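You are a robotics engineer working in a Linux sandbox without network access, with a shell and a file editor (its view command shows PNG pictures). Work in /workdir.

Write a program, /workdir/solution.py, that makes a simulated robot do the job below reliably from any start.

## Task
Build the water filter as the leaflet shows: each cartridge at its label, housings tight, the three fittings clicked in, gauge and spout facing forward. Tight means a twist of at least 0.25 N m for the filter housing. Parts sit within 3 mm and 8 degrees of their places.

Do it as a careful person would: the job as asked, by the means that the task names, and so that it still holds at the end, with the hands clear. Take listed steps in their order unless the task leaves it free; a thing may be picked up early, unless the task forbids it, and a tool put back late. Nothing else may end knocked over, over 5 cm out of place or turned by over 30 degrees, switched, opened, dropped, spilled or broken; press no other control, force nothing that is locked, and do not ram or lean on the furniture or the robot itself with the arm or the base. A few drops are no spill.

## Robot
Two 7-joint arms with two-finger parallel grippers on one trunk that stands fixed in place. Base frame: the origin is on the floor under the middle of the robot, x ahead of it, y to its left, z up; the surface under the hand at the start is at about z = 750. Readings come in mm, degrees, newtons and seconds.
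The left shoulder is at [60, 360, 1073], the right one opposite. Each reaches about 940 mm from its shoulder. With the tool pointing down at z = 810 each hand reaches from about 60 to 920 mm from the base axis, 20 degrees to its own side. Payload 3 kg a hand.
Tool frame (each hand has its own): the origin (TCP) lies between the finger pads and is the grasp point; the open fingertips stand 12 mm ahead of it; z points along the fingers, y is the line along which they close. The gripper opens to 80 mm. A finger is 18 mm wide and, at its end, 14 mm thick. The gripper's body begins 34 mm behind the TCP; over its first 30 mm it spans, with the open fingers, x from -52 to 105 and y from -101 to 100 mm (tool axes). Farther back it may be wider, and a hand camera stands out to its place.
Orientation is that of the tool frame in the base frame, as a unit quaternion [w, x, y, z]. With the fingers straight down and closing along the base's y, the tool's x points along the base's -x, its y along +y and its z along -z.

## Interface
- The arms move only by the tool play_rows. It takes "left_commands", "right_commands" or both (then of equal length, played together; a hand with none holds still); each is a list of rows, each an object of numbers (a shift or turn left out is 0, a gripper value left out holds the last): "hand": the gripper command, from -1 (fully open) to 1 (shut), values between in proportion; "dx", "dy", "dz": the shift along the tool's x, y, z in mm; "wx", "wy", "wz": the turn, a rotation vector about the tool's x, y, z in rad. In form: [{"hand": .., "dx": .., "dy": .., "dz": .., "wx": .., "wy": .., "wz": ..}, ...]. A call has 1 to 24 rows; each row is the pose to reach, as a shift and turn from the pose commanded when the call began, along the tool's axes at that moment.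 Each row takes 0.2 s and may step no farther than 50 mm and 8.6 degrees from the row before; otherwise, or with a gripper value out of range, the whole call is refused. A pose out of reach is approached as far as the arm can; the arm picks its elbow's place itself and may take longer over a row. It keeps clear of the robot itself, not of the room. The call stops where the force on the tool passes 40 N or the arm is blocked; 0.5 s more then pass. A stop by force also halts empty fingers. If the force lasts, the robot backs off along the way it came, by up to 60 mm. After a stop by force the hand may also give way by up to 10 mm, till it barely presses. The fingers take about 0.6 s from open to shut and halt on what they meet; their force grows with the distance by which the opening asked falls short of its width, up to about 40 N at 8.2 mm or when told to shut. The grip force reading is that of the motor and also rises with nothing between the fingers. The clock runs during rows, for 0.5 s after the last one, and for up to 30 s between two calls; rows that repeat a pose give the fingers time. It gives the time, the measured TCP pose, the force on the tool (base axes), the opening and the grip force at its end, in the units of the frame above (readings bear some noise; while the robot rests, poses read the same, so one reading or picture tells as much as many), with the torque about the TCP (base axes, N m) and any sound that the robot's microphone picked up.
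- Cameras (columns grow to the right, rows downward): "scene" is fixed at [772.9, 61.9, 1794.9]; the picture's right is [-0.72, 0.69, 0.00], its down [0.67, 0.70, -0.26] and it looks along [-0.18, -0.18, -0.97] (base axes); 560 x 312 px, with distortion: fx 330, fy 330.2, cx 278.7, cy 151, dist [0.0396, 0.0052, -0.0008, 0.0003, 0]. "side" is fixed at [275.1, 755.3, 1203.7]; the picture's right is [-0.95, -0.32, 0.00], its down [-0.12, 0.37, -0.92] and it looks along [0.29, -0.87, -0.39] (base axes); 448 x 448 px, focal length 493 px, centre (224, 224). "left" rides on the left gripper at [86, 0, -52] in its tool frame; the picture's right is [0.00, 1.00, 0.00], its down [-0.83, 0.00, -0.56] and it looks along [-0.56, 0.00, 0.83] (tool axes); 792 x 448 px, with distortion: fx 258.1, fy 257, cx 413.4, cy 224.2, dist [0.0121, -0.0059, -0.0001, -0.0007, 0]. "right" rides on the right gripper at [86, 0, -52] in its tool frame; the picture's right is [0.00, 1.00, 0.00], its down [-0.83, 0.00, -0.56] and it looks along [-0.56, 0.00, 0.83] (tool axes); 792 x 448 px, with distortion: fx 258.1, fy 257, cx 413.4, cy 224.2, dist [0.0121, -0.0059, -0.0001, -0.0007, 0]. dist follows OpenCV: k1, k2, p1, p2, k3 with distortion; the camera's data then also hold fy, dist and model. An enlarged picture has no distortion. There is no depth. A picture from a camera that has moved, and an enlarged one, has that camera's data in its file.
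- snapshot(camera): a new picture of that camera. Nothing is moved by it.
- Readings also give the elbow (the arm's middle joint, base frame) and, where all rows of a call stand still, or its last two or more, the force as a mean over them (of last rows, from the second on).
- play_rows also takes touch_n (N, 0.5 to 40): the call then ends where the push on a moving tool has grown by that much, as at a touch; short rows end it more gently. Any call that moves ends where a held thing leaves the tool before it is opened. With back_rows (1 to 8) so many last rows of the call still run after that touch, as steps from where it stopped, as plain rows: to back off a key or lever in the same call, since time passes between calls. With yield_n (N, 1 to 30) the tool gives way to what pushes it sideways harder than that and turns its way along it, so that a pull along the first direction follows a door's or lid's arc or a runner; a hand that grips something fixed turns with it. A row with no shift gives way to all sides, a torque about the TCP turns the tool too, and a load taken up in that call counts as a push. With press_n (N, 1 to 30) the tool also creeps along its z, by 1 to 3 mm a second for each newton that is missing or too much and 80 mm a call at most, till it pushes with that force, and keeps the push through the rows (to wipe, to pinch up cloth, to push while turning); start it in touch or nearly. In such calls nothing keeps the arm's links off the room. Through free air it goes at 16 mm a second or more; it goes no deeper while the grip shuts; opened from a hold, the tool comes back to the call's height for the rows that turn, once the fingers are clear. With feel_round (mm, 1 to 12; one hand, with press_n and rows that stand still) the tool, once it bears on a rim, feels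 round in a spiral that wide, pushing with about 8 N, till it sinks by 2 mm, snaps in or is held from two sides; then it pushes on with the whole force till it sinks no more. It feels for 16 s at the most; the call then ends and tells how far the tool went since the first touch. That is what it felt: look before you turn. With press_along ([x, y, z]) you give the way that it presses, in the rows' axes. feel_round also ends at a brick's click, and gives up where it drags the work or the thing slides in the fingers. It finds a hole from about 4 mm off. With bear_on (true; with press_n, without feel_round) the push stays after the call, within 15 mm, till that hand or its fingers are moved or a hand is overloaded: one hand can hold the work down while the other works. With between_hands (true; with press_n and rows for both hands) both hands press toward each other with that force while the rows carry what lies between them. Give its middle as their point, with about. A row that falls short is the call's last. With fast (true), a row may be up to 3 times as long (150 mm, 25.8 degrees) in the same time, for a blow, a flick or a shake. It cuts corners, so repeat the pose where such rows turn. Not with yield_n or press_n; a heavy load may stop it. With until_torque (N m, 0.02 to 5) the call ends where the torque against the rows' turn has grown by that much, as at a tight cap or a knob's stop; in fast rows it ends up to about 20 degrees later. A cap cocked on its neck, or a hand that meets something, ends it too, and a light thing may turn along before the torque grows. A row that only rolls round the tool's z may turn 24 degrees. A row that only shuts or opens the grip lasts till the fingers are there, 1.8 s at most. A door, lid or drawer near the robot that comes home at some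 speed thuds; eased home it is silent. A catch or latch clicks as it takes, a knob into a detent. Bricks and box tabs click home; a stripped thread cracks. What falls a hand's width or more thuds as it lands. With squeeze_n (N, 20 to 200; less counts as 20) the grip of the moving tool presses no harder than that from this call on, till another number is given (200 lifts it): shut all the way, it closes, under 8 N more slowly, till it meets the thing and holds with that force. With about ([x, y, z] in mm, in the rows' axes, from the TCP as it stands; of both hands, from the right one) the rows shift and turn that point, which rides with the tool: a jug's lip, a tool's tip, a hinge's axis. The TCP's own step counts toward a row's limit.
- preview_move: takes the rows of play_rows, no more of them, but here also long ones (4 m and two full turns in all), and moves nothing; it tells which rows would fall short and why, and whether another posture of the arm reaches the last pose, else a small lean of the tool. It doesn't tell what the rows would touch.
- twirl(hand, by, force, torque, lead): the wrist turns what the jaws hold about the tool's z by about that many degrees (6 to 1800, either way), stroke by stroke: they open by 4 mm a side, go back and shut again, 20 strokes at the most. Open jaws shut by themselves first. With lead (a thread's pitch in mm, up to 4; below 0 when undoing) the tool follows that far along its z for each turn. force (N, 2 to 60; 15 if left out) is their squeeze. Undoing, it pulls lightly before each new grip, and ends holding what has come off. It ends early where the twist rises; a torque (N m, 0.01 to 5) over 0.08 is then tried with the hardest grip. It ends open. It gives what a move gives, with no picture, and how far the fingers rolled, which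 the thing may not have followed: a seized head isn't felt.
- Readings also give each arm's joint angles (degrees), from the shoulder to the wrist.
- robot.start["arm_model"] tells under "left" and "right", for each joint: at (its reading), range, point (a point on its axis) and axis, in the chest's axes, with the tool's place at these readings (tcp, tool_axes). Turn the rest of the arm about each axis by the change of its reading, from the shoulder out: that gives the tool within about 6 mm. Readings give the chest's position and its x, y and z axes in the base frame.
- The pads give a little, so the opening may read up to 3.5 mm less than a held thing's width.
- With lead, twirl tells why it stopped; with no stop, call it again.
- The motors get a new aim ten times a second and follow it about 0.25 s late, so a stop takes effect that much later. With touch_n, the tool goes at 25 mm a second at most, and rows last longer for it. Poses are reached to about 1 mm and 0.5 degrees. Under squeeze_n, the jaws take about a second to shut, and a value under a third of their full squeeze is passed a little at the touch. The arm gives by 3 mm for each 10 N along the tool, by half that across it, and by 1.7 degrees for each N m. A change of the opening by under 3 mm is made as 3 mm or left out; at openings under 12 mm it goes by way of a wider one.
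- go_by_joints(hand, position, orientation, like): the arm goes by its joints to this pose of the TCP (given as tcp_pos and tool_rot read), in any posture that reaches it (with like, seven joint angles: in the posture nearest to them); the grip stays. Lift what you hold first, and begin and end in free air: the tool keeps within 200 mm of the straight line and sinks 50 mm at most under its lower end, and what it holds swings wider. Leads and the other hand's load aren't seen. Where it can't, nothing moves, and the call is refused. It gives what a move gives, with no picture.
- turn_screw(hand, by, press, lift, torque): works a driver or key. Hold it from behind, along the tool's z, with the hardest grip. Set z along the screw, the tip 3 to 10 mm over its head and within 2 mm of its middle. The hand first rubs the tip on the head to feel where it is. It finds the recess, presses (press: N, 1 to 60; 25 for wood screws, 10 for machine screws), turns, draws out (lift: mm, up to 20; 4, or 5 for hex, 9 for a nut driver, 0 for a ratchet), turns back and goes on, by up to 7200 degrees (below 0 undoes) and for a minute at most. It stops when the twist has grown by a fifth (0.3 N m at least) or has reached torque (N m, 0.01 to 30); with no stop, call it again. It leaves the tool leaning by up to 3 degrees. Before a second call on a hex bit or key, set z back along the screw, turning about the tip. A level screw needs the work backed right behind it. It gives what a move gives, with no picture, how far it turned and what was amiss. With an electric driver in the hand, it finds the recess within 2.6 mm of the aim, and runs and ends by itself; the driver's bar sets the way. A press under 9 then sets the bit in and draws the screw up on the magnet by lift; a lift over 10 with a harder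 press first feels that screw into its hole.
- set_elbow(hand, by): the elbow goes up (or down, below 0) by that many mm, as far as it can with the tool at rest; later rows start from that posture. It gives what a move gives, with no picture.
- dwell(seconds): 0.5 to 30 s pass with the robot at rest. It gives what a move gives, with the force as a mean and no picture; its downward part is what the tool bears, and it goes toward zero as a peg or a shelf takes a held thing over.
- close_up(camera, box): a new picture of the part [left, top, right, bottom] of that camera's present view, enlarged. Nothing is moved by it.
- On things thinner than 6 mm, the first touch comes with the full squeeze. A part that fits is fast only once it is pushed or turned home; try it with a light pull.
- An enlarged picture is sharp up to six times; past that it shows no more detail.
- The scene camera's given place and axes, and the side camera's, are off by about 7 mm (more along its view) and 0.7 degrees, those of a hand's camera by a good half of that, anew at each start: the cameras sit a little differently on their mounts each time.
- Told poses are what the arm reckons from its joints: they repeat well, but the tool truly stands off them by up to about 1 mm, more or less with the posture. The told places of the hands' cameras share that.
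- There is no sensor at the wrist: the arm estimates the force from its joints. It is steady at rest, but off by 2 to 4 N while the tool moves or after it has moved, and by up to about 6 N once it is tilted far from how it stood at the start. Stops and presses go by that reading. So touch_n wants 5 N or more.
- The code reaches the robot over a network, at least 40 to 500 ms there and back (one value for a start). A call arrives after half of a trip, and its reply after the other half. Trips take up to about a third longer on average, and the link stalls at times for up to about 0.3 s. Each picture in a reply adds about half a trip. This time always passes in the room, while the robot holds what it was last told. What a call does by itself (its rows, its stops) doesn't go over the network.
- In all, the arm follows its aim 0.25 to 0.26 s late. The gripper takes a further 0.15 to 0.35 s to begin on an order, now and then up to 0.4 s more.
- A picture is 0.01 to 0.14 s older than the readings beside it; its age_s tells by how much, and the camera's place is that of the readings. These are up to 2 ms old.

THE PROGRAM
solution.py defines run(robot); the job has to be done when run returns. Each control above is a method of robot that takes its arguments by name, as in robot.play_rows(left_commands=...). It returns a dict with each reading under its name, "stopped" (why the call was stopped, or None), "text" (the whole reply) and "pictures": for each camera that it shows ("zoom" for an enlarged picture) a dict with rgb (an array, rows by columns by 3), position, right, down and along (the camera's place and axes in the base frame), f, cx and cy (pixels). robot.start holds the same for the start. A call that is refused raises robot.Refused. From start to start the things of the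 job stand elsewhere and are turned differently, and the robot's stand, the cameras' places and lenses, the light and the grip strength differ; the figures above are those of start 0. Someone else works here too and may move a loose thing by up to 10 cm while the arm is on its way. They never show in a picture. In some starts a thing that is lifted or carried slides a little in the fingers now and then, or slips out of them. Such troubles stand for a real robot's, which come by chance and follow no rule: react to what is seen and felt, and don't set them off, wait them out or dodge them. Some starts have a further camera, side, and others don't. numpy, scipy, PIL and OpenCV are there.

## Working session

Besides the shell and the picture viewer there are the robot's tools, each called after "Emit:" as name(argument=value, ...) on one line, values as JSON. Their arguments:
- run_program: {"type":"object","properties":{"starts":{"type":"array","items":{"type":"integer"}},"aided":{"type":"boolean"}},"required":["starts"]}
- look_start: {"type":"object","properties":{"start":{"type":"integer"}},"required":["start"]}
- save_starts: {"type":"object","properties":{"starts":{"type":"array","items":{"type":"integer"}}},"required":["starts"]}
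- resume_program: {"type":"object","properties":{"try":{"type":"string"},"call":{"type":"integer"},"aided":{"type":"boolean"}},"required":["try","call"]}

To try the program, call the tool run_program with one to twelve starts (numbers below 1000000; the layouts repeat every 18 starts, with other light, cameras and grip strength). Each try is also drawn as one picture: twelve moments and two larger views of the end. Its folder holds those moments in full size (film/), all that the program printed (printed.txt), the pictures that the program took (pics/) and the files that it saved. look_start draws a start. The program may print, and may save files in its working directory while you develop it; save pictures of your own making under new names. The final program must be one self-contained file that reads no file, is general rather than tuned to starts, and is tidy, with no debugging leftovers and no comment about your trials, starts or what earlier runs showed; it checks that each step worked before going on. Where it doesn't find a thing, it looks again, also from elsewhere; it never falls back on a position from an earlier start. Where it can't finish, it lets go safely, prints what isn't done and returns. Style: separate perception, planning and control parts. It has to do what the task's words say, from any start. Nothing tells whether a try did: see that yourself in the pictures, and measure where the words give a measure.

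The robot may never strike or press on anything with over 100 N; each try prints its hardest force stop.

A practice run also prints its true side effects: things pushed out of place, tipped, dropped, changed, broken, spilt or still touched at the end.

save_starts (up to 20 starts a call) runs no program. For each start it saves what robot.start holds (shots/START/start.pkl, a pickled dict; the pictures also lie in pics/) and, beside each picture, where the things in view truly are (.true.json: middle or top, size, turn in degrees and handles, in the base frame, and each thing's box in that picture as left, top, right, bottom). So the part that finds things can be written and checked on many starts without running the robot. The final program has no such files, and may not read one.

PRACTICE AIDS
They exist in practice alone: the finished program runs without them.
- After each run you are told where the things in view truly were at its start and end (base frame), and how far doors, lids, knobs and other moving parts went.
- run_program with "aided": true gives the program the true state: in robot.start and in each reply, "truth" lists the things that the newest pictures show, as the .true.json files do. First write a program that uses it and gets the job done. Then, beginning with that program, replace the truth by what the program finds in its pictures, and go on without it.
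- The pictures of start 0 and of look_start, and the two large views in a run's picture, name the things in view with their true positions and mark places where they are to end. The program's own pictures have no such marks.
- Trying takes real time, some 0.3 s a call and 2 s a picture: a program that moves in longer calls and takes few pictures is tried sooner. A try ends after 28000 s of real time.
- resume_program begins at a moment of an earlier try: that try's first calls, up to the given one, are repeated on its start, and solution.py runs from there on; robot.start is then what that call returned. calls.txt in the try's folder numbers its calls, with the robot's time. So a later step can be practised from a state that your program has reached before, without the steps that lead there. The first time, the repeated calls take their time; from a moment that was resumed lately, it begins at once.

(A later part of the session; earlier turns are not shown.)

```bash
cd /workdir; cat src/50_control.py src/32_find.py
```

```text
# ======================================================================================
# Control
# ======================================================================================

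ROW_FIELDS, ROWS_PER_CALL = ("dx", "dy", "dz", "wx", "wy", "wz"), 23
FULLY_OPEN, TOUCH = 80, 8
CAMERA_SPOT = np.array([86.3, 0, -52.4])  # in the tool frame
SERVO_PLAY = np.r_[[0.6] * 3, [0.005] * 3]  # how far a free tool stands off its command


class Setback(Exception):
    """A step went otherwise than planned."""


class Blocked(Setback):
    """A step failed in a way that another grasp or tool pose may avoid."""


def row(step):
    return dict(zip(ROW_FIELDS, np.asarray(step, float).tolist()))


class Arm:
    """One arm with its gripper and its camera."""

    def __init__(self, robot, side):
        self.robot, self.side = robot, side
        self.shoulder = np.add(robot.start["chest position"], robot.start["arm_model"][side]["point"][0])
        self.mount_error, self.reading_errors, self.clicks, self.shut = SAME, [], 0, False
        self.read(robot.start)
        self.lens = self.view(robot.start["pictures"][side])
        self.commanded, self.easy_joints = self.pose, self.joints

    def read(self, reply):
        def reading(name):
            return np.array(reply[f"{self.side}_{name}"])

        self.reading = reading("tcp_pos")
        self.pose = shift(self.reading - np.median(self.reading_errors or [0], 0))
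        self.pose[:3, :3] = Rotation.from_quat(np.roll(reading("tool_rot"), -1)).as_matrix()
        self.force, self.torque, self.joints = reading("ft_force"), reading("ft_torque"), reading("joint angles")
        self.width = float(reading("grip_width"))
        self.clicks += bool(re.search(r"heard:.*(snap|click)", reply["text"]))

    @property
    def height(self):
        return self.pose[2, 3]

    @property
    def roll(self):
        return self.joints[6]

    def command(self, rows, **options):
        """Play rows and tell whether something stopped them."""
        try:
            reply = self.robot.play_rows(**{f"{self.side}_commands": rows}, **options)
        except self.robot.Refused as refusal:
            raise Blocked(f"a move was refused: {refusal}") from refusal
        self.read(reply)
        # Rows count from the commanded pose, which is followed here as far as the readings agree.
        asked = self.commanded @ twist(np.array([rows[-1].get(name, 0.0) for name in ROW_FIELDS]), 0 * Z)
        play = np.clip(0.7 * untwist(inverse(self.pose) @ asked, 0 * Z), -SERVO_PLAY, SERVO_PLAY)
        self.commanded = self.pose if reply["stopped"] else self.pose @ twist(play, 0 * Z)
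        if "left the tool" in (reply["stopped"] or ""):
            raise Setback("a part slipped out of the fingers")
        return bool(reply["stopped"])

    def rows(self, poses):
        return [row(untwist(inverse(self.commanded) @ pose, 0 * Z)) for pose in poses]

    def follow(self, poses, **options):
        """Go through the poses and tell whether something stopped the tool."""
        for first in range(0, len(poses), ROWS_PER_CALL):
            batch = poses[max(first - 1, 0):first + ROWS_PER_CALL]
            if self.command(self.rows(batch), **options):
                return True
            if any(np.greater(gap(self.pose, batch[-1]), (12, 5))):
                raise Blocked(f"the {self.side} arm fell short of its aim")
        return False

    def fly(self, *legs):
        """Go through free air; the tool lags, so it is given time at each corner."""
        if self.follow([pose for leg in legs for pose in [*leg, leg[-1], leg[-1]]][:-2]):
            raise Blocked(f"the {self.side} arm met something on its way")

    def line(self, target, stride):
        self.fly(straight(self.pose, target, stride))

    def settle(self, target):
        """Go to a nearby pose as exactly as the arm can."""
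        for _ in range(3):
            if any(np.greater(gap(self.commanded, target), (0.5, 0.3))):
                self.line(target, 15)

    def feel(self, *targets, slack=3):
        """Go gently through some poses till the tool touches; tell how far short of the last it stopped."""
        path = [pose for a, b in itertools.pairwise([self.pose, *targets]) for pose in straight(a, b, 1.6)]
        for _ in range(4):
            before = self.pose
            touched = self.follow(path[2:-5:3] + path[-5:], touch_n=TOUCH)
            if not touched or gap(self.pose, path[-1])[0] < slack or gap(self.pose, before)[0] < 1.5:
                break
            path = path[np.argmin([gap(self.pose, pose)[0] for pose in path]):]
        return gap(self.pose, path[-1])[0]

    def lift(self, height, stride):
        """Pull gently upward and tell whether what the fingers hold came along."""
        return not self.follow(straight(self.pose, shift(height * Z) @ self.pose, stride), touch_n=TOUCH)

    def feel_round(self):
        """Let a part that bears on a rim find its way in."""
        self.command([{"dz": 0}] * 4, press_n=10, feel_round=4, press_along=(-self.pose[2, :3]).tolist())

    def push_down(self):
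        """Push straight down, harder and harder, till it clicks; then ease off."""
        down, free, top, clicks, pushed = -self.pose[2, :3], self.force[2], self.height, self.clicks, 0
        while self.clicks == clicks and pushed < 18 and self.force[2] - free < 31:
            pushed += 2
            if self.command([row(down), row(2 * down)]):
                return
        self.command([row(down * (top - self.height - pushed))])

    def spin(self, axis, degrees, pitch, step, **options):
        """Turn clockwise about an upward axis (tool frame) through the TCP, sinking by a thread's pitch."""
        count = math.ceil(abs(degrees) / step)
        for first in range(0, count, ROWS_PER_CALL):
            angles = np.arange(1, min(ROWS_PER_CALL, count - first) + 1) * degrees / count
            if self.command([row(np.r_[-axis * pitch * angle / 360, -axis * math.radians(angle)])
                             for angle in angles], **options):
                return True
        return False

    def wring(self, axis, torque):
        """Turn on clockwise by small steps till the twist is there."""
        for _ in range(12):
            if self.torque[2] < torque:
                self.spin(axis, 1.3, 0, 2)

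    def grip(self, opening):
        if self.shut or abs(self.width - opening) > 1:
            self.shut = opening == 0
            self.command([{"hand": float(np.clip(1 - 2 * opening / FULLY_OPEN, -1, 1))}])

    def release_ring(self, outward):
        """Open a little while shifting outward, as the finger inside the ring has little room."""
        self.shut = False
        self.command([{"hand": 0.7, "dy": outward}, {"dy": 2 * outward}, {"dy": 2 * outward}])

    def unwind(self, tool):
        """Go to a pose in free air with the joints much as they stood at the start."""
        with contextlib.suppress(self.robot.Refused):
            self.read(self.robot.go_by_joints(
                hand=self.side, position=place(tool).tolist(), like=self.easy_joints.tolist(),
                orientation=np.roll(Rotation.from_matrix(tool[:3, :3]).as_quat(), 1).tolist()))
            self.commanded = self.pose

    def shortfall(self, poses):
        """The index of the first of these poses that the arm would not reach, or None."""
        preview = self.robot.preview_move(**{f"{self.side}_commands": self.rows(poses)})
        short = re.search(r"fall short\D*(\d+)", preview["text"])
        return int(short[1]) - 1 if short else None

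    def view(self, picture):
        """Prepare a picture; the place of its camera also tells the TCP better than its own reading."""
        self.pose = shift(picture["position"] - carry(self.pose, CAMERA_SPOT)) @ self.pose
        self.reading_errors.append(self.reading - place(self.pose))
        tips = [(self.width / 2 + 7.5) * side * Y for side in (1, -1)]
        fingers = [Rod(tip + 12 * Z, tip - 12 * Z, 11) for tip in tips]
        fingers += [Rod(tip - 12 * Z, tip + 14 * unit(tip) - 36 * Z, 13) for tip in tips]
        return View(picture, self.pose, self.mount_error, [finger.at(self.pose) for finger in fingers])

    def snapshot(self):
        return self.view(self.robot.snapshot(camera=self.side)["pictures"][self.side])

    def zoom(self, points, margin=0):
        """An enlarged picture that holds these points and a margin as far as the camera sees them."""
        self.lens.tool = self.pose
        self.lens.remount(self.mount_error)
        points = np.vstack([points + margin * corner for corner in lattice(*[(-0.7, 0.7)] * 3)])
        pixels, size = np.clip(self.lens.project(points)[0], 0, self.lens.size), self.lens.size
        half = size / 2 * np.clip((np.ptp(pixels, axis=0) / size).max(), 1 / 6, 1)
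        middle = np.clip((pixels.min(0) + pixels.max(0)) / 2, half, size - half)
        box = np.r_[middle - half, middle + half].round().astype(int).tolist()
        return self.view(self.robot.close_up(camera=self.side, box=box)["pictures"]["zoom"])


def find_board(views):
    poses = [shift(700, 0, TABLE_HEIGHT + BOARD_THICKNESS) @ turn(Z, yaw) for yaw in range(-30, 31, 3)]
    return refit_board(views, scan(BOARD, poses, patch(270, 9), views, 7, stride=2)[0].pose)


def refit_board(views, rough):
    pose = refine(BOARD, rough, views, leeway((20, 20, 0.5), (0.1, 0.1, 3)), 0 * Z, (8, 6, 4, 3, 2, 1.5, 1)).pose
    pose = at_height(level(pose), TABLE_HEIGHT + BOARD_THICKNESS)
    return Match(pose, support(BOARD, pose, views, 5)[0])


def find_base(views, board):
    poses = [board @ shift(40, 0, BASE_HEIGHT) @ turn(Z, yaw) for yaw in range(-45, 46, 3)]
    rough = scan(ROUGH_BASE, poses, patch(140, 5), views, 4, stride=3)[0].pose
    pose = refine(ROUGH_BASE, rough, views, leeway((10, 10, 1), (0.1, 0.1, 3)), 0 * Z, (3, 2, 1.5)).pose
    pose = at_height(level(pose), rough[2, 3])
    return Match(pose, support(ROUGH_BASE, pose, views, 2.5)[0])


def read_labels(views, base):
    """The cartridge that each seat's label asks for."""
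    tones = []
    for label in LABELS:
        spots = [view.project(carry(base, label + patch(3, 3)))[0] for view in views]
        tones.append(np.median([view.tone(spot[None], 1)[0].mean(0)
                                for view, spot in zip(views, spots) if view.shows(spot).all()], 0))
    green = max(range(3), key=lambda seat: tones[seat] @ GREEN)
    black = max({0, 1, 2} - {green}, key=lambda seat: tones[seat] @ DARK)
    return [MINERAL if seat == green else CARBON if seat == black else SEDIMENT for seat in range(3)]


@dataclass
class Bench:
    """Where the board and the base lie."""
    board: np.ndarray
    base: np.ndarray

    def surface(self, points):
        """The height of the top that lies under each point."""
        def over(frame, half):
            return (np.abs(carry(inverse(frame), points)[..., :2]) < half).all(-1)

        return (TABLE_HEIGHT + BOARD_THICKNESS * over(self.board, (170, 350))
                + BASE_HEIGHT * over(self.base @ shift(-15, 0, 0), (58, 160)))

    def solids(self, parts):
        return ([solid.at(self.board) for solid in FURNITURE] + [solid.at(self.base) for solid in BASE_SOLIDS]
                + [solid for part in parts for solid in part.solids])

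    def resting(self, kind, rest, point, yaw):
        """The pose of a part in this rest, with its middle over the point."""
        over = point - carry(turn(Z, yaw) @ rest, kind.middle)
        return shift(over[0], over[1], self.surface(point)) @ turn(Z, yaw) @ rest

    def levelled(self, kind, pose):
        """The resting pose that comes nearest to a pose."""
        options = []
        for rest in kind.rests:
            axis = 2 if abs(rest[2, 2]) < 0.5 else 0
            yaw = heading(pose[:3, axis]) - heading(rest[:3, axis])
            options.append(self.resting(kind, rest, carry(pose, kind.middle), yaw))
        return min(options, key=lambda other: apart(kind, pose, other))


def apart(kind, a, b):
    """How far two poses of a part differ, in mm."""
    marks = kind.middle + kind.size / 2 * np.array([Z, -Z] if kind.round else [Z, -Z, X])
    return norm(carry(a, marks) - carry(b, marks), axis=1).max()


def colour_peaks(kind, views, bench, height, count):
    """The places at this height over the tops that have the part's colour, the best first."""
    xs, ys = np.arange(-190, 331, 4), np.arange(-440, 401, 4)
    points = carry(bench.board, lattice(xs, ys, [0])).reshape(len(xs), len(ys), 3)
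    points[..., 2] = bench.surface(points) + height
    total, weight = np.zeros((2, len(xs), len(ys)))
    for view in views:
        pixels, scale = view.project(points)
        shown = view.shows(pixels) * scale
        colour = (view.tone(pixels, 1.5) @ kind.key).astype(np.float32)
        if kind is RINGS:
            hoop = (np.abs(norm(patch(32, 4), axis=1) - 26) < 3).reshape(17, 17)
            colour = cv2.filter2D(colour, -1, hoop / hoop.sum())
        total += shown * np.tanh(0.6 * (colour - cv2.GaussianBlur(colour, (0, 0), 14)))
        weight += shown
    merit = cv2.GaussianBlur(total / (weight + 0.2), (0, 0), 3 if kind.size > 70 else 1)
    merit[np.ix_(xs > 190, ys < -20)] = 0  # the leaflet pictures the same parts
    peaks = []
    while len(peaks) < count and merit.max() > 0.08:
        best = points[np.unravel_index(merit.argmax(), merit.shape)]
        merit[norm(points - best, axis=-1) < 30] = 0
        peaks.append(best)
    return peaks


def guesses(kind, rest, spot, bench, views, blockers):
    """The likeliest poses of a part in one rest with its coloured spot near this one."""
    step = 10 if kind.size > 70 else 15
    yaws = [0] if kind.round and rest[2, 2] > 0.5 else range(0, 180 if kind in CARTRIDGES else 360, step)
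    poses = [bench.resting(kind, rest, spot + carry(turn(Z, yaw) @ rest, kind.middle)
                           - carry(turn(Z, yaw) @ rest, kind.spot), yaw) for yaw in yaws]
    offsets, gap = (patch(20, 4), 3.5) if kind.size > 70 else (patch(9, 3), 2.2)
    nearest = sorted(views, key=lambda view: norm(view.eye - spot))[:3]
    return scan(kind.shape, poses, offsets, nearest, gap, blockers, stride=2)[:2]


def collar_first(pose, views):
    """A housing's pose, turned end for end if its far end is the bluer one."""
    hoop, lead = circle(36), 0
    for view in views:
        near = hoop[dot(hoop, unit(carry(inverse(pose), view.eye) * (1, 1, 0))) > 0.3]
        bands = view.project(carry(pose, [27.5 * near + z * Z for z in (2, 6, 10, 93, 89, 85)]))[0]
        if view.shows(bands).mean() > 0.8:
            blueness = np.median(view.tone(bands, 1) @ PALE_BLUE, axis=1)
            side_on = norm(unit(carry(inverse(pose), view.eye) - HOUSINGS.middle)[:2])
            lead += (blueness[:3].max() - blueness[3:].max()) * side_on ** 4
    return pose if lead >= 0 else pose @ around(HOUSINGS.middle, turn(X, 180))


def fit_part(kind, pose, views, firmness, reaches, blockers, trust=0):
    """Fit a part to the pictures, minding the poses that have nearly the same outline."""
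    def fitted(start):
        return refine(kind.shape, start, views, firmness, kind.middle, reaches, blockers)

    best = fitted(pose)
    if kind is HOUSINGS and abs(pose[2, 2]) < 0.5:
        return fitted(collar_first(best.pose, views))
    if kind is GAUGE and (reverse := fitted(pose @ turn(Z, 180))).score > best.score + trust:
        return reverse
    return best


def overlap(a, b):
    """Whether two parts would fill the same room."""
    if not (a.solids and b.solids):
        return norm(a.middle - b.middle) < 30
    cores = np.vstack([np.linspace(rod.start, rod.end, 7)[1:-1] for rod in a.solids])
    radii = np.repeat([rod.radius for rod in a.solids], 5)
    return any((rod.distance(cores) < np.minimum(0.5 * radii, 5)).any() for rod in b.solids)


def sight_blockers(base, parts):
    return ([solid.at(base) for solid in BASE.solids]
            + [solid for part in parts if not part.kind.shape.clear for solid in part.solids])


def find_parts(kind, views, bench, known, hints=(), doubted=()):
    """All likely parts of a kind that are not among the known ones, the best first."""
    blockers = sight_blockers(bench.base, known)
    rough = []
    for rest in kind.rests:
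        if in_holder(kind, rest):
            for holder in HOLDERS.values():
                poses = [bench.board @ shift(holder) @ turn(Z, yaw) @ rest for yaw in range(0, 360, 10)]
                rough += scan(kind.shape, poses, patch(2, 2), views, 2.2, blockers)[:2]
        elif kind is not SPOUT or max(guess.score for guess in rough) < LIKELY:
            for spot in colour_peaks(kind, views, bench, carry(rest, kind.spot)[2], 3 * kind.count + 4):
                rough += guesses(kind, rest, spot, bench, views, blockers)
    starts = []
    for guess in sorted(rough, key=lambda match: -match.score):
        if len(starts) < 5 * kind.count + 3 and all(apart(kind, guess.pose, other) > 7 for other in starts):
            starts.append(guess.pose)
    found = []
    for start in [*starts, *hints]:
        close = sorted(views, key=lambda view: norm(view.eye - place(start)))[:3]
        pose = fit_part(kind, start, close, leeway((8, 8, 1), (1, 1, 10)), (4, 3, 2, 1.5, 1), blockers).pose
        doubt = 0.2 * any(other.kind is kind and apart(kind, pose, other.pose) < 10 for other in doubted)
        found.append(Part(kind, pose, support(kind.shape, pose, close, 1.5, blockers=blockers)[0] - doubt))
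    parts = []
    for part in sorted(found, key=lambda part: -part.score):
        if part.score > LIKELY and not any(overlap(part, other) or overlap(other, part) for other in known + parts):
            parts.append(part)
    return parts


def look_closely(part, views, bench, blockers):
    """The pose of a loose part that lies within some mm of where it is believed to be."""
    kind, rested = part.kind, bench.levelled(part.kind, part.pose)
    yaws = [0] if kind.round and part.upright else (0, -6, 6, -12, 12)
    poses = [around(carry(rested, kind.middle), turn(Z, yaw)) @ rested for yaw in yaws]
    rough = scan(kind.shape, poses, patch(10, 2), views, 1.6, blockers)[0].pose
    best = fit_part(kind, rough, views, leeway((5, 5, 0.15), (0.3, 0.3, 8)), (2, 1.5, 1, 0.7, 0.5), blockers, 0.05)
    for start in (best.pose, scan(kind.shape, [part.pose], patch(10, 2), views, 1.6, blockers)[0].pose):
        askew = refine(kind.shape, start, views, leeway((5, 5, 1), 6), kind.middle,
                       (3, 2, 1.5, 1, 0.7, 0.5), blockers)
        if askew.score > best.score + 0.07:
            best = askew
    return Part(kind, *best)


def assembly(goals):
    """The base with the parts that are built in; rings may lie off centre and are left out."""
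    shape = Shape().add(BASE, SAME)
    for goal in goals:
        if goal.state == DONE and goal.kind not in (RINGS, SPOUT):
            shape.add(goal.kind.shape, goal.pose(SAME, goal.home))
    return shape


def locate(shape, pose, pivot, view, blockers, yaw_leeway):
    """The pose of a thing that stands level within a centimetre of where it is believed to be."""
    rough = scan(shape, [pose], patch(10.5, 1.5), [view], 1.2, blockers)[0].pose
    return refine(shape, rough, [view], leeway((3, 3, 0.15), (0.05, 0.05, yaw_leeway)), pivot,
                  (1.5, 1, 0.7, 0.5, 0.4), blockers)


def likeliest(shape, fits, view, blockers=()):
    """The fit that the most edges bear out; the first is the expected one and gets a head start."""
    counts = [view.shows(view.project(shape.edges(fit.pose, view.eye, [*blockers, *view.blockers]).points)[0]).sum()
              for fit in fits]
    merits = [fit.score * count / max(*counts, 1) for fit, count in zip(fits, counts)]
    merits[0] += 0.05
    return fits[np.argmax(merits)]


def look_at_held(kind, hold, view):
    """A held part's pose in the tool frame; it may have slid or swung between the pads."""
    tool = view.tool
    swings = [tool @ turn(Y, angle) @ hold for angle in (0, -8, 8, -16, 16)]
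    slides = lattice(spaced(-9, 9, 1.5), [0], spaced(-6, 15, 1.5)) @ tool[:3, :3].T
    firmness = leeway((1, 0.25, 1), (0.6, 2, 1 if kind.round else 0.6), tool)
    starts = [tool @ hold] + [rough.pose for rough in scan(kind.shape, swings, slides, [view], 1.3)[:3]]
    best = likeliest(kind.shape, [refine(kind.shape, start, [view], firmness, place(inverse(hold)),
                                         (1.5, 1, 0.7, 0.5, 0.4)) for start in starts], view)
    return Match(inverse(tool) @ best.pose, best.score)


def look_at_seated(kind, home, view, blockers):
    """The pose of a part that should be at home, but may have stuck higher up or askew."""
    leans = [SAME] + [turn(axis, 10) for axis in circle(8)]
    rough = scan(kind.shape, [home @ lean for lean in leans], np.outer(spaced(0, 18, 1.5), Z), [view], 1.3, blockers)
    fits = [refine(kind.shape, start, [view], leeway((1.5, 1.5, 1), 3), kind.middle, (2, 1.5, 1, 0.7, 0.5), blockers)
            for start in (home, rough[0].pose)]
    return likeliest(kind.shape, fits, view, blockers)



@dataclass
class World:
    """What is believed about the bench, the goals and the loose parts."""
    bench: Bench
    steps: list
    loose: list = field(default_factory=list)
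    doubted: list = field(default_factory=list)  # parts that a closer look did not bear out

    @property
    def goals(self):
        return [goal for step in self.steps for goal in step]

    def due(self):
        """The unfinished goals of the first step that has any."""
        unfinished = ([goal for goal in step if goal.state != DONE] for step in self.steps)
        return next(filter(None, unfinished), [])

    def parts(self, but=None):
        """All parts that are not in a hand, but for one part or that of one goal."""
        return ([part for part in self.loose if part is not but]
                + [goal.part(self.bench.base) for goal in self.goals if goal.state != OPEN and goal is not but])

    def blockers(self, but=None):
        return sight_blockers(self.bench.base, self.parts(but))

    def in_the_way(self, goal):
        """The loose parts that lie over a goal's seat."""
        seat = carry(self.bench.base, goal.spot)
        return [part for part in self.loose
                if norm((part.outline - seat)[:, :2], axis=1).min() < (15 if goal.kind.stem else 26)]

    def take_stock(self, views):
        """Find the board, the base and every loose part anew."""
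        bench, before = self.bench, self.loose
        board, base = refit_board(views, bench.board), find_base(views, bench.board)
        if board.score > LIKELY:
            bench.board = board.pose
        if base.score > LIKELY and any(np.greater(gap(base.pose, bench.base), (4, 1.5))):
            bench.base = base.pose
        self.loose = []
        for kind in KINDS:
            wanted = sum(goal.kind is kind and goal.state == OPEN for goal in self.goals)
            hints = [part.pose for part in before if part.kind is kind]
            hints += [goal.pose(bench.base, height) for goal in self.due() if goal.kind is kind and goal.state == OPEN
                      for height in {goal.home, goal.landing, goal.entry}]
            if wanted:
                self.loose += find_parts(kind, views, bench, self.parts(), hints, self.doubted)[:wanted]
        # A ring that lies round a spigot only needs pressing down.
        for goal, part in itertools.product(self.steps[0], list(self.loose)):
            if goal.state == OPEN and part.kind is RINGS and norm(goal.part(bench.base).middle - part.middle) < 20:
                goal.state = PLACED
                self.loose.remove(part)
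```

```bash
cd /workdir; cat src/30_edges.py src/40_plan.py
```

```text
# ======================================================================================
# Perception
# ======================================================================================

Match = namedtuple("Match", "pose score")
LIKELY = 0.3  # the least score of a thing that is really there


class View:
    """A picture without distortion, as log colours, with the pose of its camera."""

    def __init__(self, picture, tool, mount_error=SAME, blockers=()):
        rgb, self.focal = picture["rgb"], picture["f"]
        self.centre = np.array([picture["cx"], picture["cy"]]) - 0.5
        if picture.get("dist") is not None:
            ideal = np.array([[self.focal, 0, self.centre[0]], [0, self.focal, self.centre[1]], Z])
            lens = ideal.copy()
            lens[1, 1] = picture.get("fy", self.focal)
            rgb = cv2.undistort(rgb, lens, np.asarray(picture["dist"], float), None, ideal)
        rgb = rgb.astype(np.float32) + 1
        sparse = np.log(rgb[::6, ::6]).reshape(-1, 3)
        grey = np.median(sparse - sparse.mean(1, keepdims=True), 0) + np.median(sparse)
        self.tones = {0: np.log(rgb * np.exp(-grey).astype(np.float32) + 0.12)}
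        self.size = np.array(rgb.shape[1::-1])
        axes = np.array([picture["right"], picture["down"], picture["along"]]).T
        told = shift(picture["position"])
        told[:3, :3] = Rotation.from_matrix(axes).as_matrix()
        self.tool, self.mount, self.blockers = tool, inverse(tool) @ told, list(blockers)
        self.remount(mount_error)

    def remount(self, mount_error):
        self.camera = self.tool @ mount_error @ self.mount
        self.eye = place(self.camera)

    def project(self, points):
        """The pixels of points, and the picture's scale there in pixels per mm."""
        local = (points - self.eye) @ self.camera[:3, :3]
        scale = self.focal / np.maximum(local[..., 2], 10)
        return local[..., :2] * scale[..., None] + self.centre, scale

    def shows(self, pixels, border=4):
        return ((pixels > border) & (pixels < self.size - 1 - border)).all(-1)

    def tone(self, pixels, blur):
        level = 1.5 ** round(math.log(max(blur, 0.7), 1.5))
        if level not in self.tones:
            self.tones[level] = cv2.GaussianBlur(self.tones[0], (0, 0), level)
        return cv2.remap(self.tones[level], pixels.astype(np.float32), None, cv2.INTER_LINEAR,
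                         borderMode=cv2.BORDER_REPLICATE)

    def normals(self, edges):
        """Pixels, scales and inward normals of edges in this picture."""
        pixels, scale = self.project(edges.points)
        along = unit(self.project(edges.points + 0.1 * edges.tangents)[0] - pixels)
        normal = along[:, ::-1] * (1, -1)
        inward = self.project(edges.points + 0.1 * edges.inwards)[0] - pixels
        return pixels, scale, normal * np.sign((normal * inward).sum(1, keepdims=True))


def contrast(shape, inside, outside, beyond, keys):
    """How much the colours across edges look as their keys expect.

    Chrome is full of edges, so its outline is the last one before a calm ground.
    """
    stands_out = 5 * norm(inside - outside, axis=-1)
    if shape.chrome:
        stands_out /= 1 + (norm(outside - beyond, axis=-1) / 0.15) ** 2
    return np.where(keys.any(-1), dot(inside - outside, keys), stands_out)


def support(shape, pose, views, gap, offsets=np.zeros((1, 3)), blockers=(), stride=1):
    """For each offset of the pose, how well (-1 to 1) the edges are borne out within gap mm."""
    total, count = np.zeros(len(offsets)), np.zeros(len(offsets))
    for view in views:
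        edges = shape.edges(pose, view.eye, [*blockers, *view.blockers])
        edges = Edges(*(column[::stride] for column in edges))
        if not len(edges.points):
            continue
        _, scale, normal = view.normals(edges)
        pixels = view.project(edges.points + offsets[:, None])[0]
        step = np.maximum(gap * scale, 1.3)
        across, blur = normal * step[:, None], 0.45 * np.median(step)
        tones = [view.tone(pixels + k * across, blur) for k in (1, -1, -3)]
        shown = view.shows(pixels)
        total += (np.tanh(contrast(shape, *tones, edges.keys)) * shown).sum(1)
        count += shown.sum(1)
    return total / np.maximum(count, 25 / stride)


def scan(shape, poses, offsets, views, gap, blockers=(), stride=1):
    """Each pose at its best offset, the best first."""
    found = []
    for pose in poses:
        scores = support(shape, pose, views, gap, offsets, blockers, stride)
        found.append(Match(shift(offsets[scores.argmax()]) @ pose, scores.max()))
    return sorted(found, key=lambda match: -match.score)


def edge_equations(shape, pose, view, reach, pivot, blockers=()):
    """Seek each edge within about reach mm: rows @ twist = misses, with their weights."""
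    edges = shape.edges(pose, view.eye, [*blockers, *view.blockers])
    pixels, scale, normal = view.normals(edges)
    shown = view.shows(pixels)
    if not shown.any():
        return np.zeros((0, 6)), np.zeros(0), np.zeros(0)
    points, keys, pixels, scale, normal = (
        a[shown] for a in (edges.points, edges.keys, pixels, scale, normal))
    spread = max(reach * np.median(scale), 1.0)
    pitch = max(spread / 5, 1.0)
    span, ground = int(2.5 * spread / pitch) + 4, max(3, round(1.3 * np.median(scale) / pitch))
    ticks = np.arange(-span - ground, span + 1) * pitch
    line = pixels[:, None] + ticks[:, None] * normal[:, None]
    aside = (normal[:, ::-1] * (1, -1) * np.maximum(0.7 * scale, 1)[:, None])[:, None]
    profile = sum(view.tone(line + k * aside, pitch) for k in (-1, 0, 1)) / 3
    response = contrast(shape, profile[:, ground + 4:], profile[:, ground:-4], profile[:, :-ground - 4], keys[:, None])
    before, here, after = response[:, :-2], response[:, 1:-1], response[:, 2:]
    peak = (here >= before) & (here > after) & (here > 0)
    where = ticks[ground + 3:-3] + peak * pitch * (before - after) / np.minimum(2 * (before + after) - 4 * here, -1e-6)
    merit = peak * np.tanh(np.maximum(here, 0)) ** 1.5 * np.exp(-0.5 * (where / spread) ** 2)
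    best = np.arange(len(points)), merit.argmax(1)
    depthwise = ((pixels - view.centre) * normal).sum(1) / view.focal
    pull = np.c_[normal, -depthwise] @ view.camera[:3, :3].T
    weights = merit[best] / (merit[best] + 0.15) / (0.25 ** 2 + (0.5 / scale) ** 2)
    return np.c_[pull, np.cross(points - pivot, pull)], where[best] / scale, weights


def robust_solution(rows, misses, weights, firmness, drift, reach):
    """Least squares that discount outliers, with a prior of this firmness on step + drift."""
    step = np.zeros(rows.shape[1])
    for _ in range(4):
        kept = weights / (1 + ((misses - rows @ step) / (0.7 * reach)) ** 2)
        step = np.linalg.solve(rows.T @ (rows * kept[:, None]) + firmness,
                               rows.T @ (misses * kept) - firmness @ drift)
    return step


def leeway(millimetres, degrees, frame=SAME):
    """The firmness of a pose that is known to so many mm and degrees along the frame's axes."""
    sigma = np.r_[np.broadcast_to(millimetres, 3), np.radians(np.broadcast_to(degrees, 3))]
    axes = np.kron(np.eye(2), frame[:3, :3])
    return axes @ np.diag(1 / sigma ** 2) @ axes.T


def refine(shape, pose, views, firmness, pivot, reaches, blockers=(), anchor=None):
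    """Fit the shape to the pictures, starting at pose and held loosely to anchor."""
    anchor = pose if anchor is None else anchor
    pivot = carry(anchor, pivot)
    for reach in reaches:
        found = [edge_equations(shape, pose, view, reach, pivot, blockers) for view in views]
        rows, misses, weights = map(np.concatenate, zip(*found))
        drift = untwist(pose @ inverse(anchor), pivot)
        pose = twist(robust_solution(rows, misses, weights, firmness, drift, reach), pivot) @ pose
    return Match(pose, support(shape, pose, views, 0.8, blockers=blockers)[0])


def twist_map(frame, pivot):
    """The matrix that turns a twist about a frame's origin, in its axes, into one about pivot."""
    axes = frame[:3, :3]
    return np.block([[axes, np.cross(axes.T, pivot - place(frame)).T], [np.zeros((3, 3)), axes]])


def calibrate(groups, base):
    """The error of a hand camera's mount and the base's pose, from pictures of the base.

    Within a group only the hand rolls, so its pictures share the arm's small error of place.
    """
    views = [(index, view) for index, group in enumerate(groups) for view in group]
    seen = []
    for _, view in views:
        rough = base
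        for reach, step in ((18, 3), (3, 1.5)):
            rough = scan(ROUGH_BASE, [rough], lattice(*[spaced(-reach, reach, step)] * 3), [view], step, stride=2)[0].pose
        seen.append(refine(BASE, rough, [view], leeway(4, 1), 0 * Z, (2, 2, 1.4, 1, 0.7)).pose)
    pivot, state = place(base), np.zeros(12 + 6 * len(groups))
    firmness = np.diag(np.concatenate([
        np.diag(leeway((30, 30, 0.5), (0.1, 0.1, 5))), np.diag(leeway(4, 0.6)),
        *[np.diag(leeway(0.4, 0.04))] * len(groups)]))
    for reach in (0.7, 0.5, 0.35, 0.35):
        equations = []
        for number, (index, view) in enumerate(views):
            rows, misses, weights = edge_equations(BASE, seen[number], view, reach, pivot)
            chain = np.zeros((6, len(state)))
            chain[:, :6] = chain[:, 12 + 6 * index:18 + 6 * index] = np.eye(6)
            chain[:, 6:12] = -twist_map(view.tool, pivot)
            misses = misses + rows @ untwist(seen[number] @ inverse(base), pivot)
            equations.append((rows @ chain, misses, weights, chain))
        rows, misses, weights, _ = (np.concatenate(column) for column in zip(*equations))
        for tolerance in (20, 3, 1, reach):
            state += robust_solution(rows, misses - rows @ state, weights, firmness, state, tolerance)
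        seen = [twist(chain @ state, pivot) @ base for *_, chain in equations]
    score = np.median([support(BASE, pose, [view], 0.8)[0] for pose, (_, view) in zip(seen, views)])
    return twist(state[6:12], 0 * Z), Match(twist(state[:6], pivot) @ base, score)


# ======================================================================================
# Planning
# ======================================================================================

SIDES = {"left": 1, "right": -1}
UPPER_ARM, FOREARM, FOREARM_SET, WRIST_LINK, HAND_LENGTH = 326.6, 392.8, 12.1, 88, 207
ROLL_MIDDLE, ROLL_RANGE = -45, 164  # of the last joint
RUN_UP = 35  # the last stretch of a reach, made along the fingers
CRUISING_HEIGHT = 870  # of an empty hand, which then passes over any loose part
MARGINS, CROWDING = (2, 4, 6, 10, 16, 24), np.array([np.inf, 9, 4, 2, 0.8, 0.25, 0])
REGRASP = 4

Posture = namedtuple("Posture", "wrist span swing bend roll")
Move = namedtuple("Move", "cost part side grasp pick drop goal")  # without a goal, the part is only put down
Stroke = namedtuple("Stroke", "cost side grasp start sweep")


@functools.cache
def hand_outline(opening):
    """Points on the hand (tool frame), and how much of a margin each one needs below itself."""
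    fingers = [Block((-9, opening / 2 + set_back, low), (9, opening / 2 + set_back + 14, high), turn(Z, side))
               for side in (0, 180) for set_back, low, high in ((0, -9, 12), (6, -22, -12), (12, -34, -24))]
    body = [Block((-21, -102, -110), (21, 102, -35)), Block((-53, -15, -87), (-28, 15, -47)),
            Block((-16, -16, -15), (16, 16, 15), shift(96, 0, -70) @ turn(Y, -34)),
            Block((30, -12, -100), (80, 12, -80)), Block((-25, -95, -165), (25, -45, -120)),
            Rod(-110 * Z, -260 * Z, 47)]
    fingers = np.vstack([solid.skin(14) for solid in fingers])
    body = np.vstack([solid.skin(13) for solid in body[:4]] + [solid.skin(24) for solid in body[4:]])
    return np.vstack([fingers, body]), np.r_[np.zeros(len(fingers)), np.full(len(body), 0.5)]


def spread(poses, points):
    """The points as carried by each of many poses."""
    return points @ poses[:, :3, :3].transpose(0, 2, 1) + place(poses)[:, None]


class Relief:
    """The heights of all solids as seen from above, widened by each of the margins."""
    CORNER, CELL, CELLS = np.array([250, -800]), 2, np.array([500, 800])

    def __init__(self, solids):
        top = np.full(self.CELLS, TABLE_HEIGHT, np.float32)
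        points = np.vstack([solid.skin(2.5) for solid in solids])
        np.maximum.at(top, self.cells(points), points[:, 2])
        layers = []
        for cells in range(1, MARGINS[-1] // self.CELL + 1):
            top = cv2.dilate(top, cv2.getStructuringElement(cv2.MORPH_RECT if cells % 2 else cv2.MORPH_CROSS, (3, 3)))
            layers += [top] * (cells * self.CELL in MARGINS)
        self.layers = layers

    def cells(self, points):
        index = np.clip(((points[..., :2] - self.CORNER) / self.CELL).astype(int), 0, self.CELLS - 1)
        return index[..., 0], index[..., 1]

    def crowding(self, clouds, below=0):
        """For each cloud of points, a cost that grows as its margin shrinks."""
        cells = self.cells(clouds)
        kept = sum((clouds[..., 2] - below * margin >= layer[cells]).all(-1)
                   for margin, layer in zip(MARGINS, self.layers))
        return CROWDING[kept]

    def depth(self, points, margin):
        """How far the points lie, at the most, under the top of anything within the margin."""
        return (self.layers[MARGINS.index(margin)][self.cells(points)] - points[..., 2]).max()


def posture(shoulder, tools):
    """How an arm stands, elbow up, at these tool poses.

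    Span is the way from shoulder to wrist; swing, bend and roll are the wrist's three joints.
    """
    ahead, tool_x = tools[:, :3, 2], tools[:, :3, 0]
    flange, link = place(tools) - HAND_LENGTH * ahead, unit(place(tools) - shoulder)
    for _ in range(8):
        link = unit(link - dot(link, ahead)[:, None] * ahead)
        wrist = flange - WRIST_LINK * link
        span, out = norm(wrist - shoulder, axis=1), unit((wrist - shoulder) * (1, 1, 0))
        at_wrist = np.arccos(np.clip((span ** 2 + FOREARM ** 2 - UPPER_ARM ** 2) / (2 * span * FOREARM), -1, 1))
        dip = (np.arcsin((shoulder[2] - wrist[:, 2]) / span) + at_wrist + math.radians(FOREARM_SET))[:, None]
        forearm, above = np.cos(dip) * out - np.sin(dip) * Z, np.sin(dip) * out + np.cos(dip) * Z
        sideways = dot(ahead, np.cross(Z, out))
        # Leaning straight outward, the wrist bends back a little rather than swing round.
        pull = forearm + 0.35 * np.exp(-(sideways[:, None] / 0.2) ** 2) * above
        link = link + 3 * (pull - dot(pull, ahead)[:, None] * ahead)
    link = unit(link)
    swing = np.degrees(np.arctan2(sideways, dot(pull - ahead, above)))
    roll = np.degrees(np.arctan2(dot(np.cross(link, tool_x), ahead), -dot(link, tool_x)))
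    return Posture(wrist, span, swing, angle_between(forearm, ahead),
                   wrapped(np.sign(shoulder[1]) * roll, ROLL_MIDDLE))


def strain(shoulder, tools):
    """A cost for each tool pose that grows as the arm nears its limits."""
    arm = posture(shoulder, tools)
    spare = np.array([(UPPER_ARM + FOREARM - 10 - arm.span) / 25, (arm.span - 245) / 50,
                      (125 - np.abs(arm.swing)) / 50, arm.bend / 30 + 0.1,
                      (ROLL_RANGE - 12 - np.abs(arm.roll - ROLL_MIDDLE)) / 45])
    across = np.maximum(-np.sign(shoulder[1]) * place(tools)[:, 1], 0) / 150
    cost = (2 * np.maximum(1 - spare, 0) ** 2).sum(0) + across ** 2 + np.abs(arm.roll) / 400
    return np.where((spare > 0).all(0), cost, np.inf)


def run_up(tool):
    return tool @ shift(0, 0, -RUN_UP)


def lean_and_yaw(tool):
    lean = tilt(-Z, tool[:3, 2])
    return rotation_vector(lean), heading(-(lean.T @ tool)[:3, 0])


def glide(shoulder, start, roll, end, stride):
    """Tool poses from start to end that turn the way round which the last joint, now at roll, allows."""
    states = []
    for tool, joint in ((start, roll), (end, posture(shoulder, end[None]).roll[0])):
        lean, yaw = lean_and_yaw(tool)
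        yaw = wrapped(yaw, np.sign(shoulder[1]) * joint + heading(place(tool) - shoulder))
        states.append(np.r_[place(tool), np.degrees(lean), yaw])
    change = states[1] - states[0]
    count = math.ceil(max(norm(change[:3]) / stride, (norm(change[3:6]) + abs(change[6])) / 7.5, 1))
    return np.array([shift(state[:3]) @ turn(state[3:6], 1) @ turn(Z, state[6]) @ DOWN
                     for state in np.linspace(*states, count + 1)])


def straight(start, end, stride):
    """Poses after start on the straight way to end."""
    step = untwist(end @ inverse(start), place(start))
    count = math.ceil(max(norm(step[:3]) / stride, math.degrees(norm(step[3:])) / min(stride, 7.5), 1))
    return [twist(step * k / count, place(start)) @ start for k in range(1, count + 1)]


def lifted_clear(path, points, relief, floor):
    """The path, raised as far as these points (tool frame) need to pass over everything."""
    grounded = spread(np.array([at_height(tool, 0) for tool in path]), points)
    height = min(relief.depth(grounded, margin) + 20 + 4 * (16 - margin) for margin in (2, 6, 16))
    return np.array([at_height(tool, max(height, floor, tool[2, 3])) for tool in path])


def within_reach(shoulder, tool):
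    """A pose to look from, drawn toward the shoulder if it has to be."""
    inward = unit((shoulder - place(tool)) * (1, 1, 0))
    nearer = np.array([shift(inward * way) @ tool for way in range(0, 300, 10)])
    return nearer[np.isfinite(strain(shoulder, nearer)).argmax()]


def route(shoulder, start, roll, target, points, relief, loaded):
    """The legs of a way up and over everything to a tool pose, or to the lowest free place above it."""
    stride, floor = (30, 0) if loaded else (44, CRUISING_HEIGHT)
    end = lifted_clear([target], points, relief, floor)[0]
    path = lifted_clear(glide(shoulder, start, roll, end, stride), points, relief, floor)
    if path[:, 2, 3].max() > max(1000, start[2, 3], end[2, 3]):
        # Tall furniture is in the way: turn the hand nearer to the robot.
        halt = shoulder + (480, -shoulder[1] / 2, -130)
        halts = [start, shift(halt - place(start)) @ start, shift(halt - place(end)) @ end, end]
        rolls = [roll, *posture(shoulder, np.array(halts[1:3])).roll]
        detour = np.vstack([glide(shoulder, a, joint, b, stride) for a, joint, b in zip(halts, rolls, halts[1:])])
        path = min(path, lifted_clear(detour, points, relief, floor), key=lambda way: way[:, 2, 3].max())
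    rise = [straight(start, path[0], 0.7 * stride)] if path[0, 2, 3] > start[2, 3] + 1 else []
    descent = [straight(path[-1], end, 14)] if path[-1, 2, 3] > end[2, 3] + 1 else []
    return [*rise, path[1:], *descent]


class Planner:
    """Chooses the hand, the grasp and any stops on the way that bring a part to its goal."""

    def __init__(self, shoulders):
        self.shoulders = shoulders
        self.shunned = []  # (side, tool pose) that proved not to work

    def tool_costs(self, side, tools):
        """What it costs an arm to stand at each tool pose and to come down to it."""
        shoulder = self.shoulders[side]
        cost = np.maximum(strain(shoulder, tools), strain(shoulder, shift(0, 0, 90) @ tools))
        for bad in (pose for shunned_side, pose in self.shunned if shunned_side == side):
            alike = np.einsum("nij,ij->n", tools[:, :3, :3], bad[:3, :3]) > 1 + 2 * math.cos(math.radians(22))
            cost += 12 * (alike & (norm(place(tools) - place(bad), axis=1) < 15))
        return cost

    def rate(self, kind, pose, relief):
        """The cost of each hand and grasp for a part at a pose, and the tool poses that have it."""
        spins = np.array([pose @ turn(Z, spin) for spin in (range(0, 360, 10) if kind.round else [0])])
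        tools = spins @ np.array([grasp.pose for grasp in kind.grasps])[:, None]
        lean = angle_between(tools[..., :3, 2], -Z)
        costs = np.full((len(SIDES), *lean.shape), np.inf)
        usable = (lean < 56) & (np.abs(tools[..., 2, 1]) < 0.4)
        if usable.any():
            for row, side in zip(costs, SIDES):
                row[usable] = self.tool_costs(side, tools[usable]) + (lean[usable] / 32) ** 2
        for number, grasp in enumerate(kind.grasps):
            usable = np.isfinite(costs[:, number]).any(0)
            if usable.any():
                here, (points, below) = tools[number, usable], hand_outline(grasp.opening)
                crowding = np.maximum(*(relief.crowding(spread(at, points), below) for at in (here, run_up(here))))
                for row, side in zip(costs, SIDES):
                    wrists = posture(self.shoulders[side], here).wrist[:, None] + 60 * circle(16) - 55 * Z
                    row[number, usable] += np.maximum(crowding, relief.crowding(wrists, 0.5))
        return costs.min(2), tools[np.arange(len(kind.grasps)), costs.argmin(2)]

    @staticmethod
    def stops(part, bench, others, relief):
        """Free places to put a part down at, with their costs."""
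        kind, outline = part.kind, part.kind.outline
        spots = carry(bench.board, lattice(np.arange(-125, 126, 25), np.arange(-300, 301, 25), [0]))
        reach = circle(24) * np.array([0.2, 0.4, 0.6])[:, None, None] * (kind.size / 1.2 + 12)
        costs = relief.crowding(spots[:, None] + reach.reshape(-1, 3) + 0.1 * Z)
        costs += norm(spots - part.middle, axis=1) / 400
        options = []
        for _ in range(8):
            if costs.min() < 6:
                spot, cost = spots[costs.argmin()], costs.min()
                costs[norm(spots - spot, axis=1) < 70] = np.inf
                options += [(cost, bench.resting(kind, rest, spot, yaw))
                            for rest in kind.rests[kind.stem or kind is RINGS:]
                            for yaw in ([0] if rest[2, 2] > 0.5 else range(0, 360, 30))]
        for spot in carry(bench.board, list(HOLDERS.values())) if kind.stem else ():
            if all(rod.distance(spot + np.outer((5, 15, 25), Z)).min() > 9 for other in others for rod in other.solids):
                poses = np.array([shift(spot) @ turn(Z, yaw) @ kind.rests[0]
                                  for yaw in ([0] if kind.round else range(0, 360, 30))])
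                options += zip(relief.crowding(spread(poses, outline[outline[:, 2] > 20])), poses)
        return [(cost, pose) for cost, pose in options if np.isfinite(cost)]

    def seatings(self, goal, bench, others):
        """The cost of each hand and grasp for putting a part onto its seat, and the tool poses that have it."""
        target = goal.pose(bench.base, goal.landing)
        beside = Relief([solid for solid in bench.solids(others)
                         if isinstance(solid, Block) or norm((solid.start - place(target))[:2]) > 5])
        costs, tools = self.rate(goal.kind, target, beside)
        slants = np.array([grasp.slant for grasp in goal.kind.grasps])
        return costs + np.where(slants <= (45 if goal.kind.stem else 30), slants / 12, np.inf), tools

    def next_move(self, part, goal, bench, others):
        """The first move of the cheapest way to the goal; its cost is infinite if there is none."""
        kind, target, relief = part.kind, goal.pose(bench.base, goal.landing), Relief(bench.solids(others))
        pick_costs, picks = self.rate(kind, part.pose, relief)
        onward, drops = self.seatings(goal, bench, others)
        onward += norm(place(target) - part.middle) / 300
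        direct = np.ones(onward.shape, bool)
        if np.isfinite(pick_costs).any() and (pick_costs + onward).min() > 2 * REGRASP:
            stops = [(cost, *self.rate(kind, pose, relief)) for cost, pose in self.stops(part, bench, others, relief)]
            for cost, costs, tools in 3 * stops:
                by_stop = cost + REGRASP + costs + (costs + onward).min()
                better = by_stop < onward
                onward[better], drops[better], direct[better] = by_stop[better], tools[better], False
        best = np.unravel_index((pick_costs + onward).argmin(), onward.shape)
        return Move((pick_costs + onward)[best], part, list(SIDES)[best[0]], kind.grasps[best[1]],
                    picks[best], drops[best], goal if direct[best] else None)

    def screw_stroke(self, housing, relief):
        """The hand and grasp with the best clockwise stroke round a housing on its thread."""
        strokes, turns = [Stroke(np.inf, *[None] * 4)], np.arange(0, -720, -10)
        for side, grasp in itertools.product(SIDES, HOUSINGS.grasps):
            if grasp.slant <= 30:
                tools = np.array([housing @ turn(Z, angle) @ grasp.pose for angle in turns])
                points, below = hand_outline(grasp.opening - 4)
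                costs = self.tool_costs(side, tools) + relief.crowding(spread(tools, points), below) / 4
                for first, sweep in itertools.product(range(36), range(4, 29)):
                    cost = costs[first:first + sweep + 1].max() + 36 / sweep + grasp.slant / 10
                    strokes.append(Stroke(cost, side, grasp, turn(Z, turns[first]) @ grasp.pose, 10 * sweep))
        return min(strokes, key=lambda stroke: stroke.cost)
```

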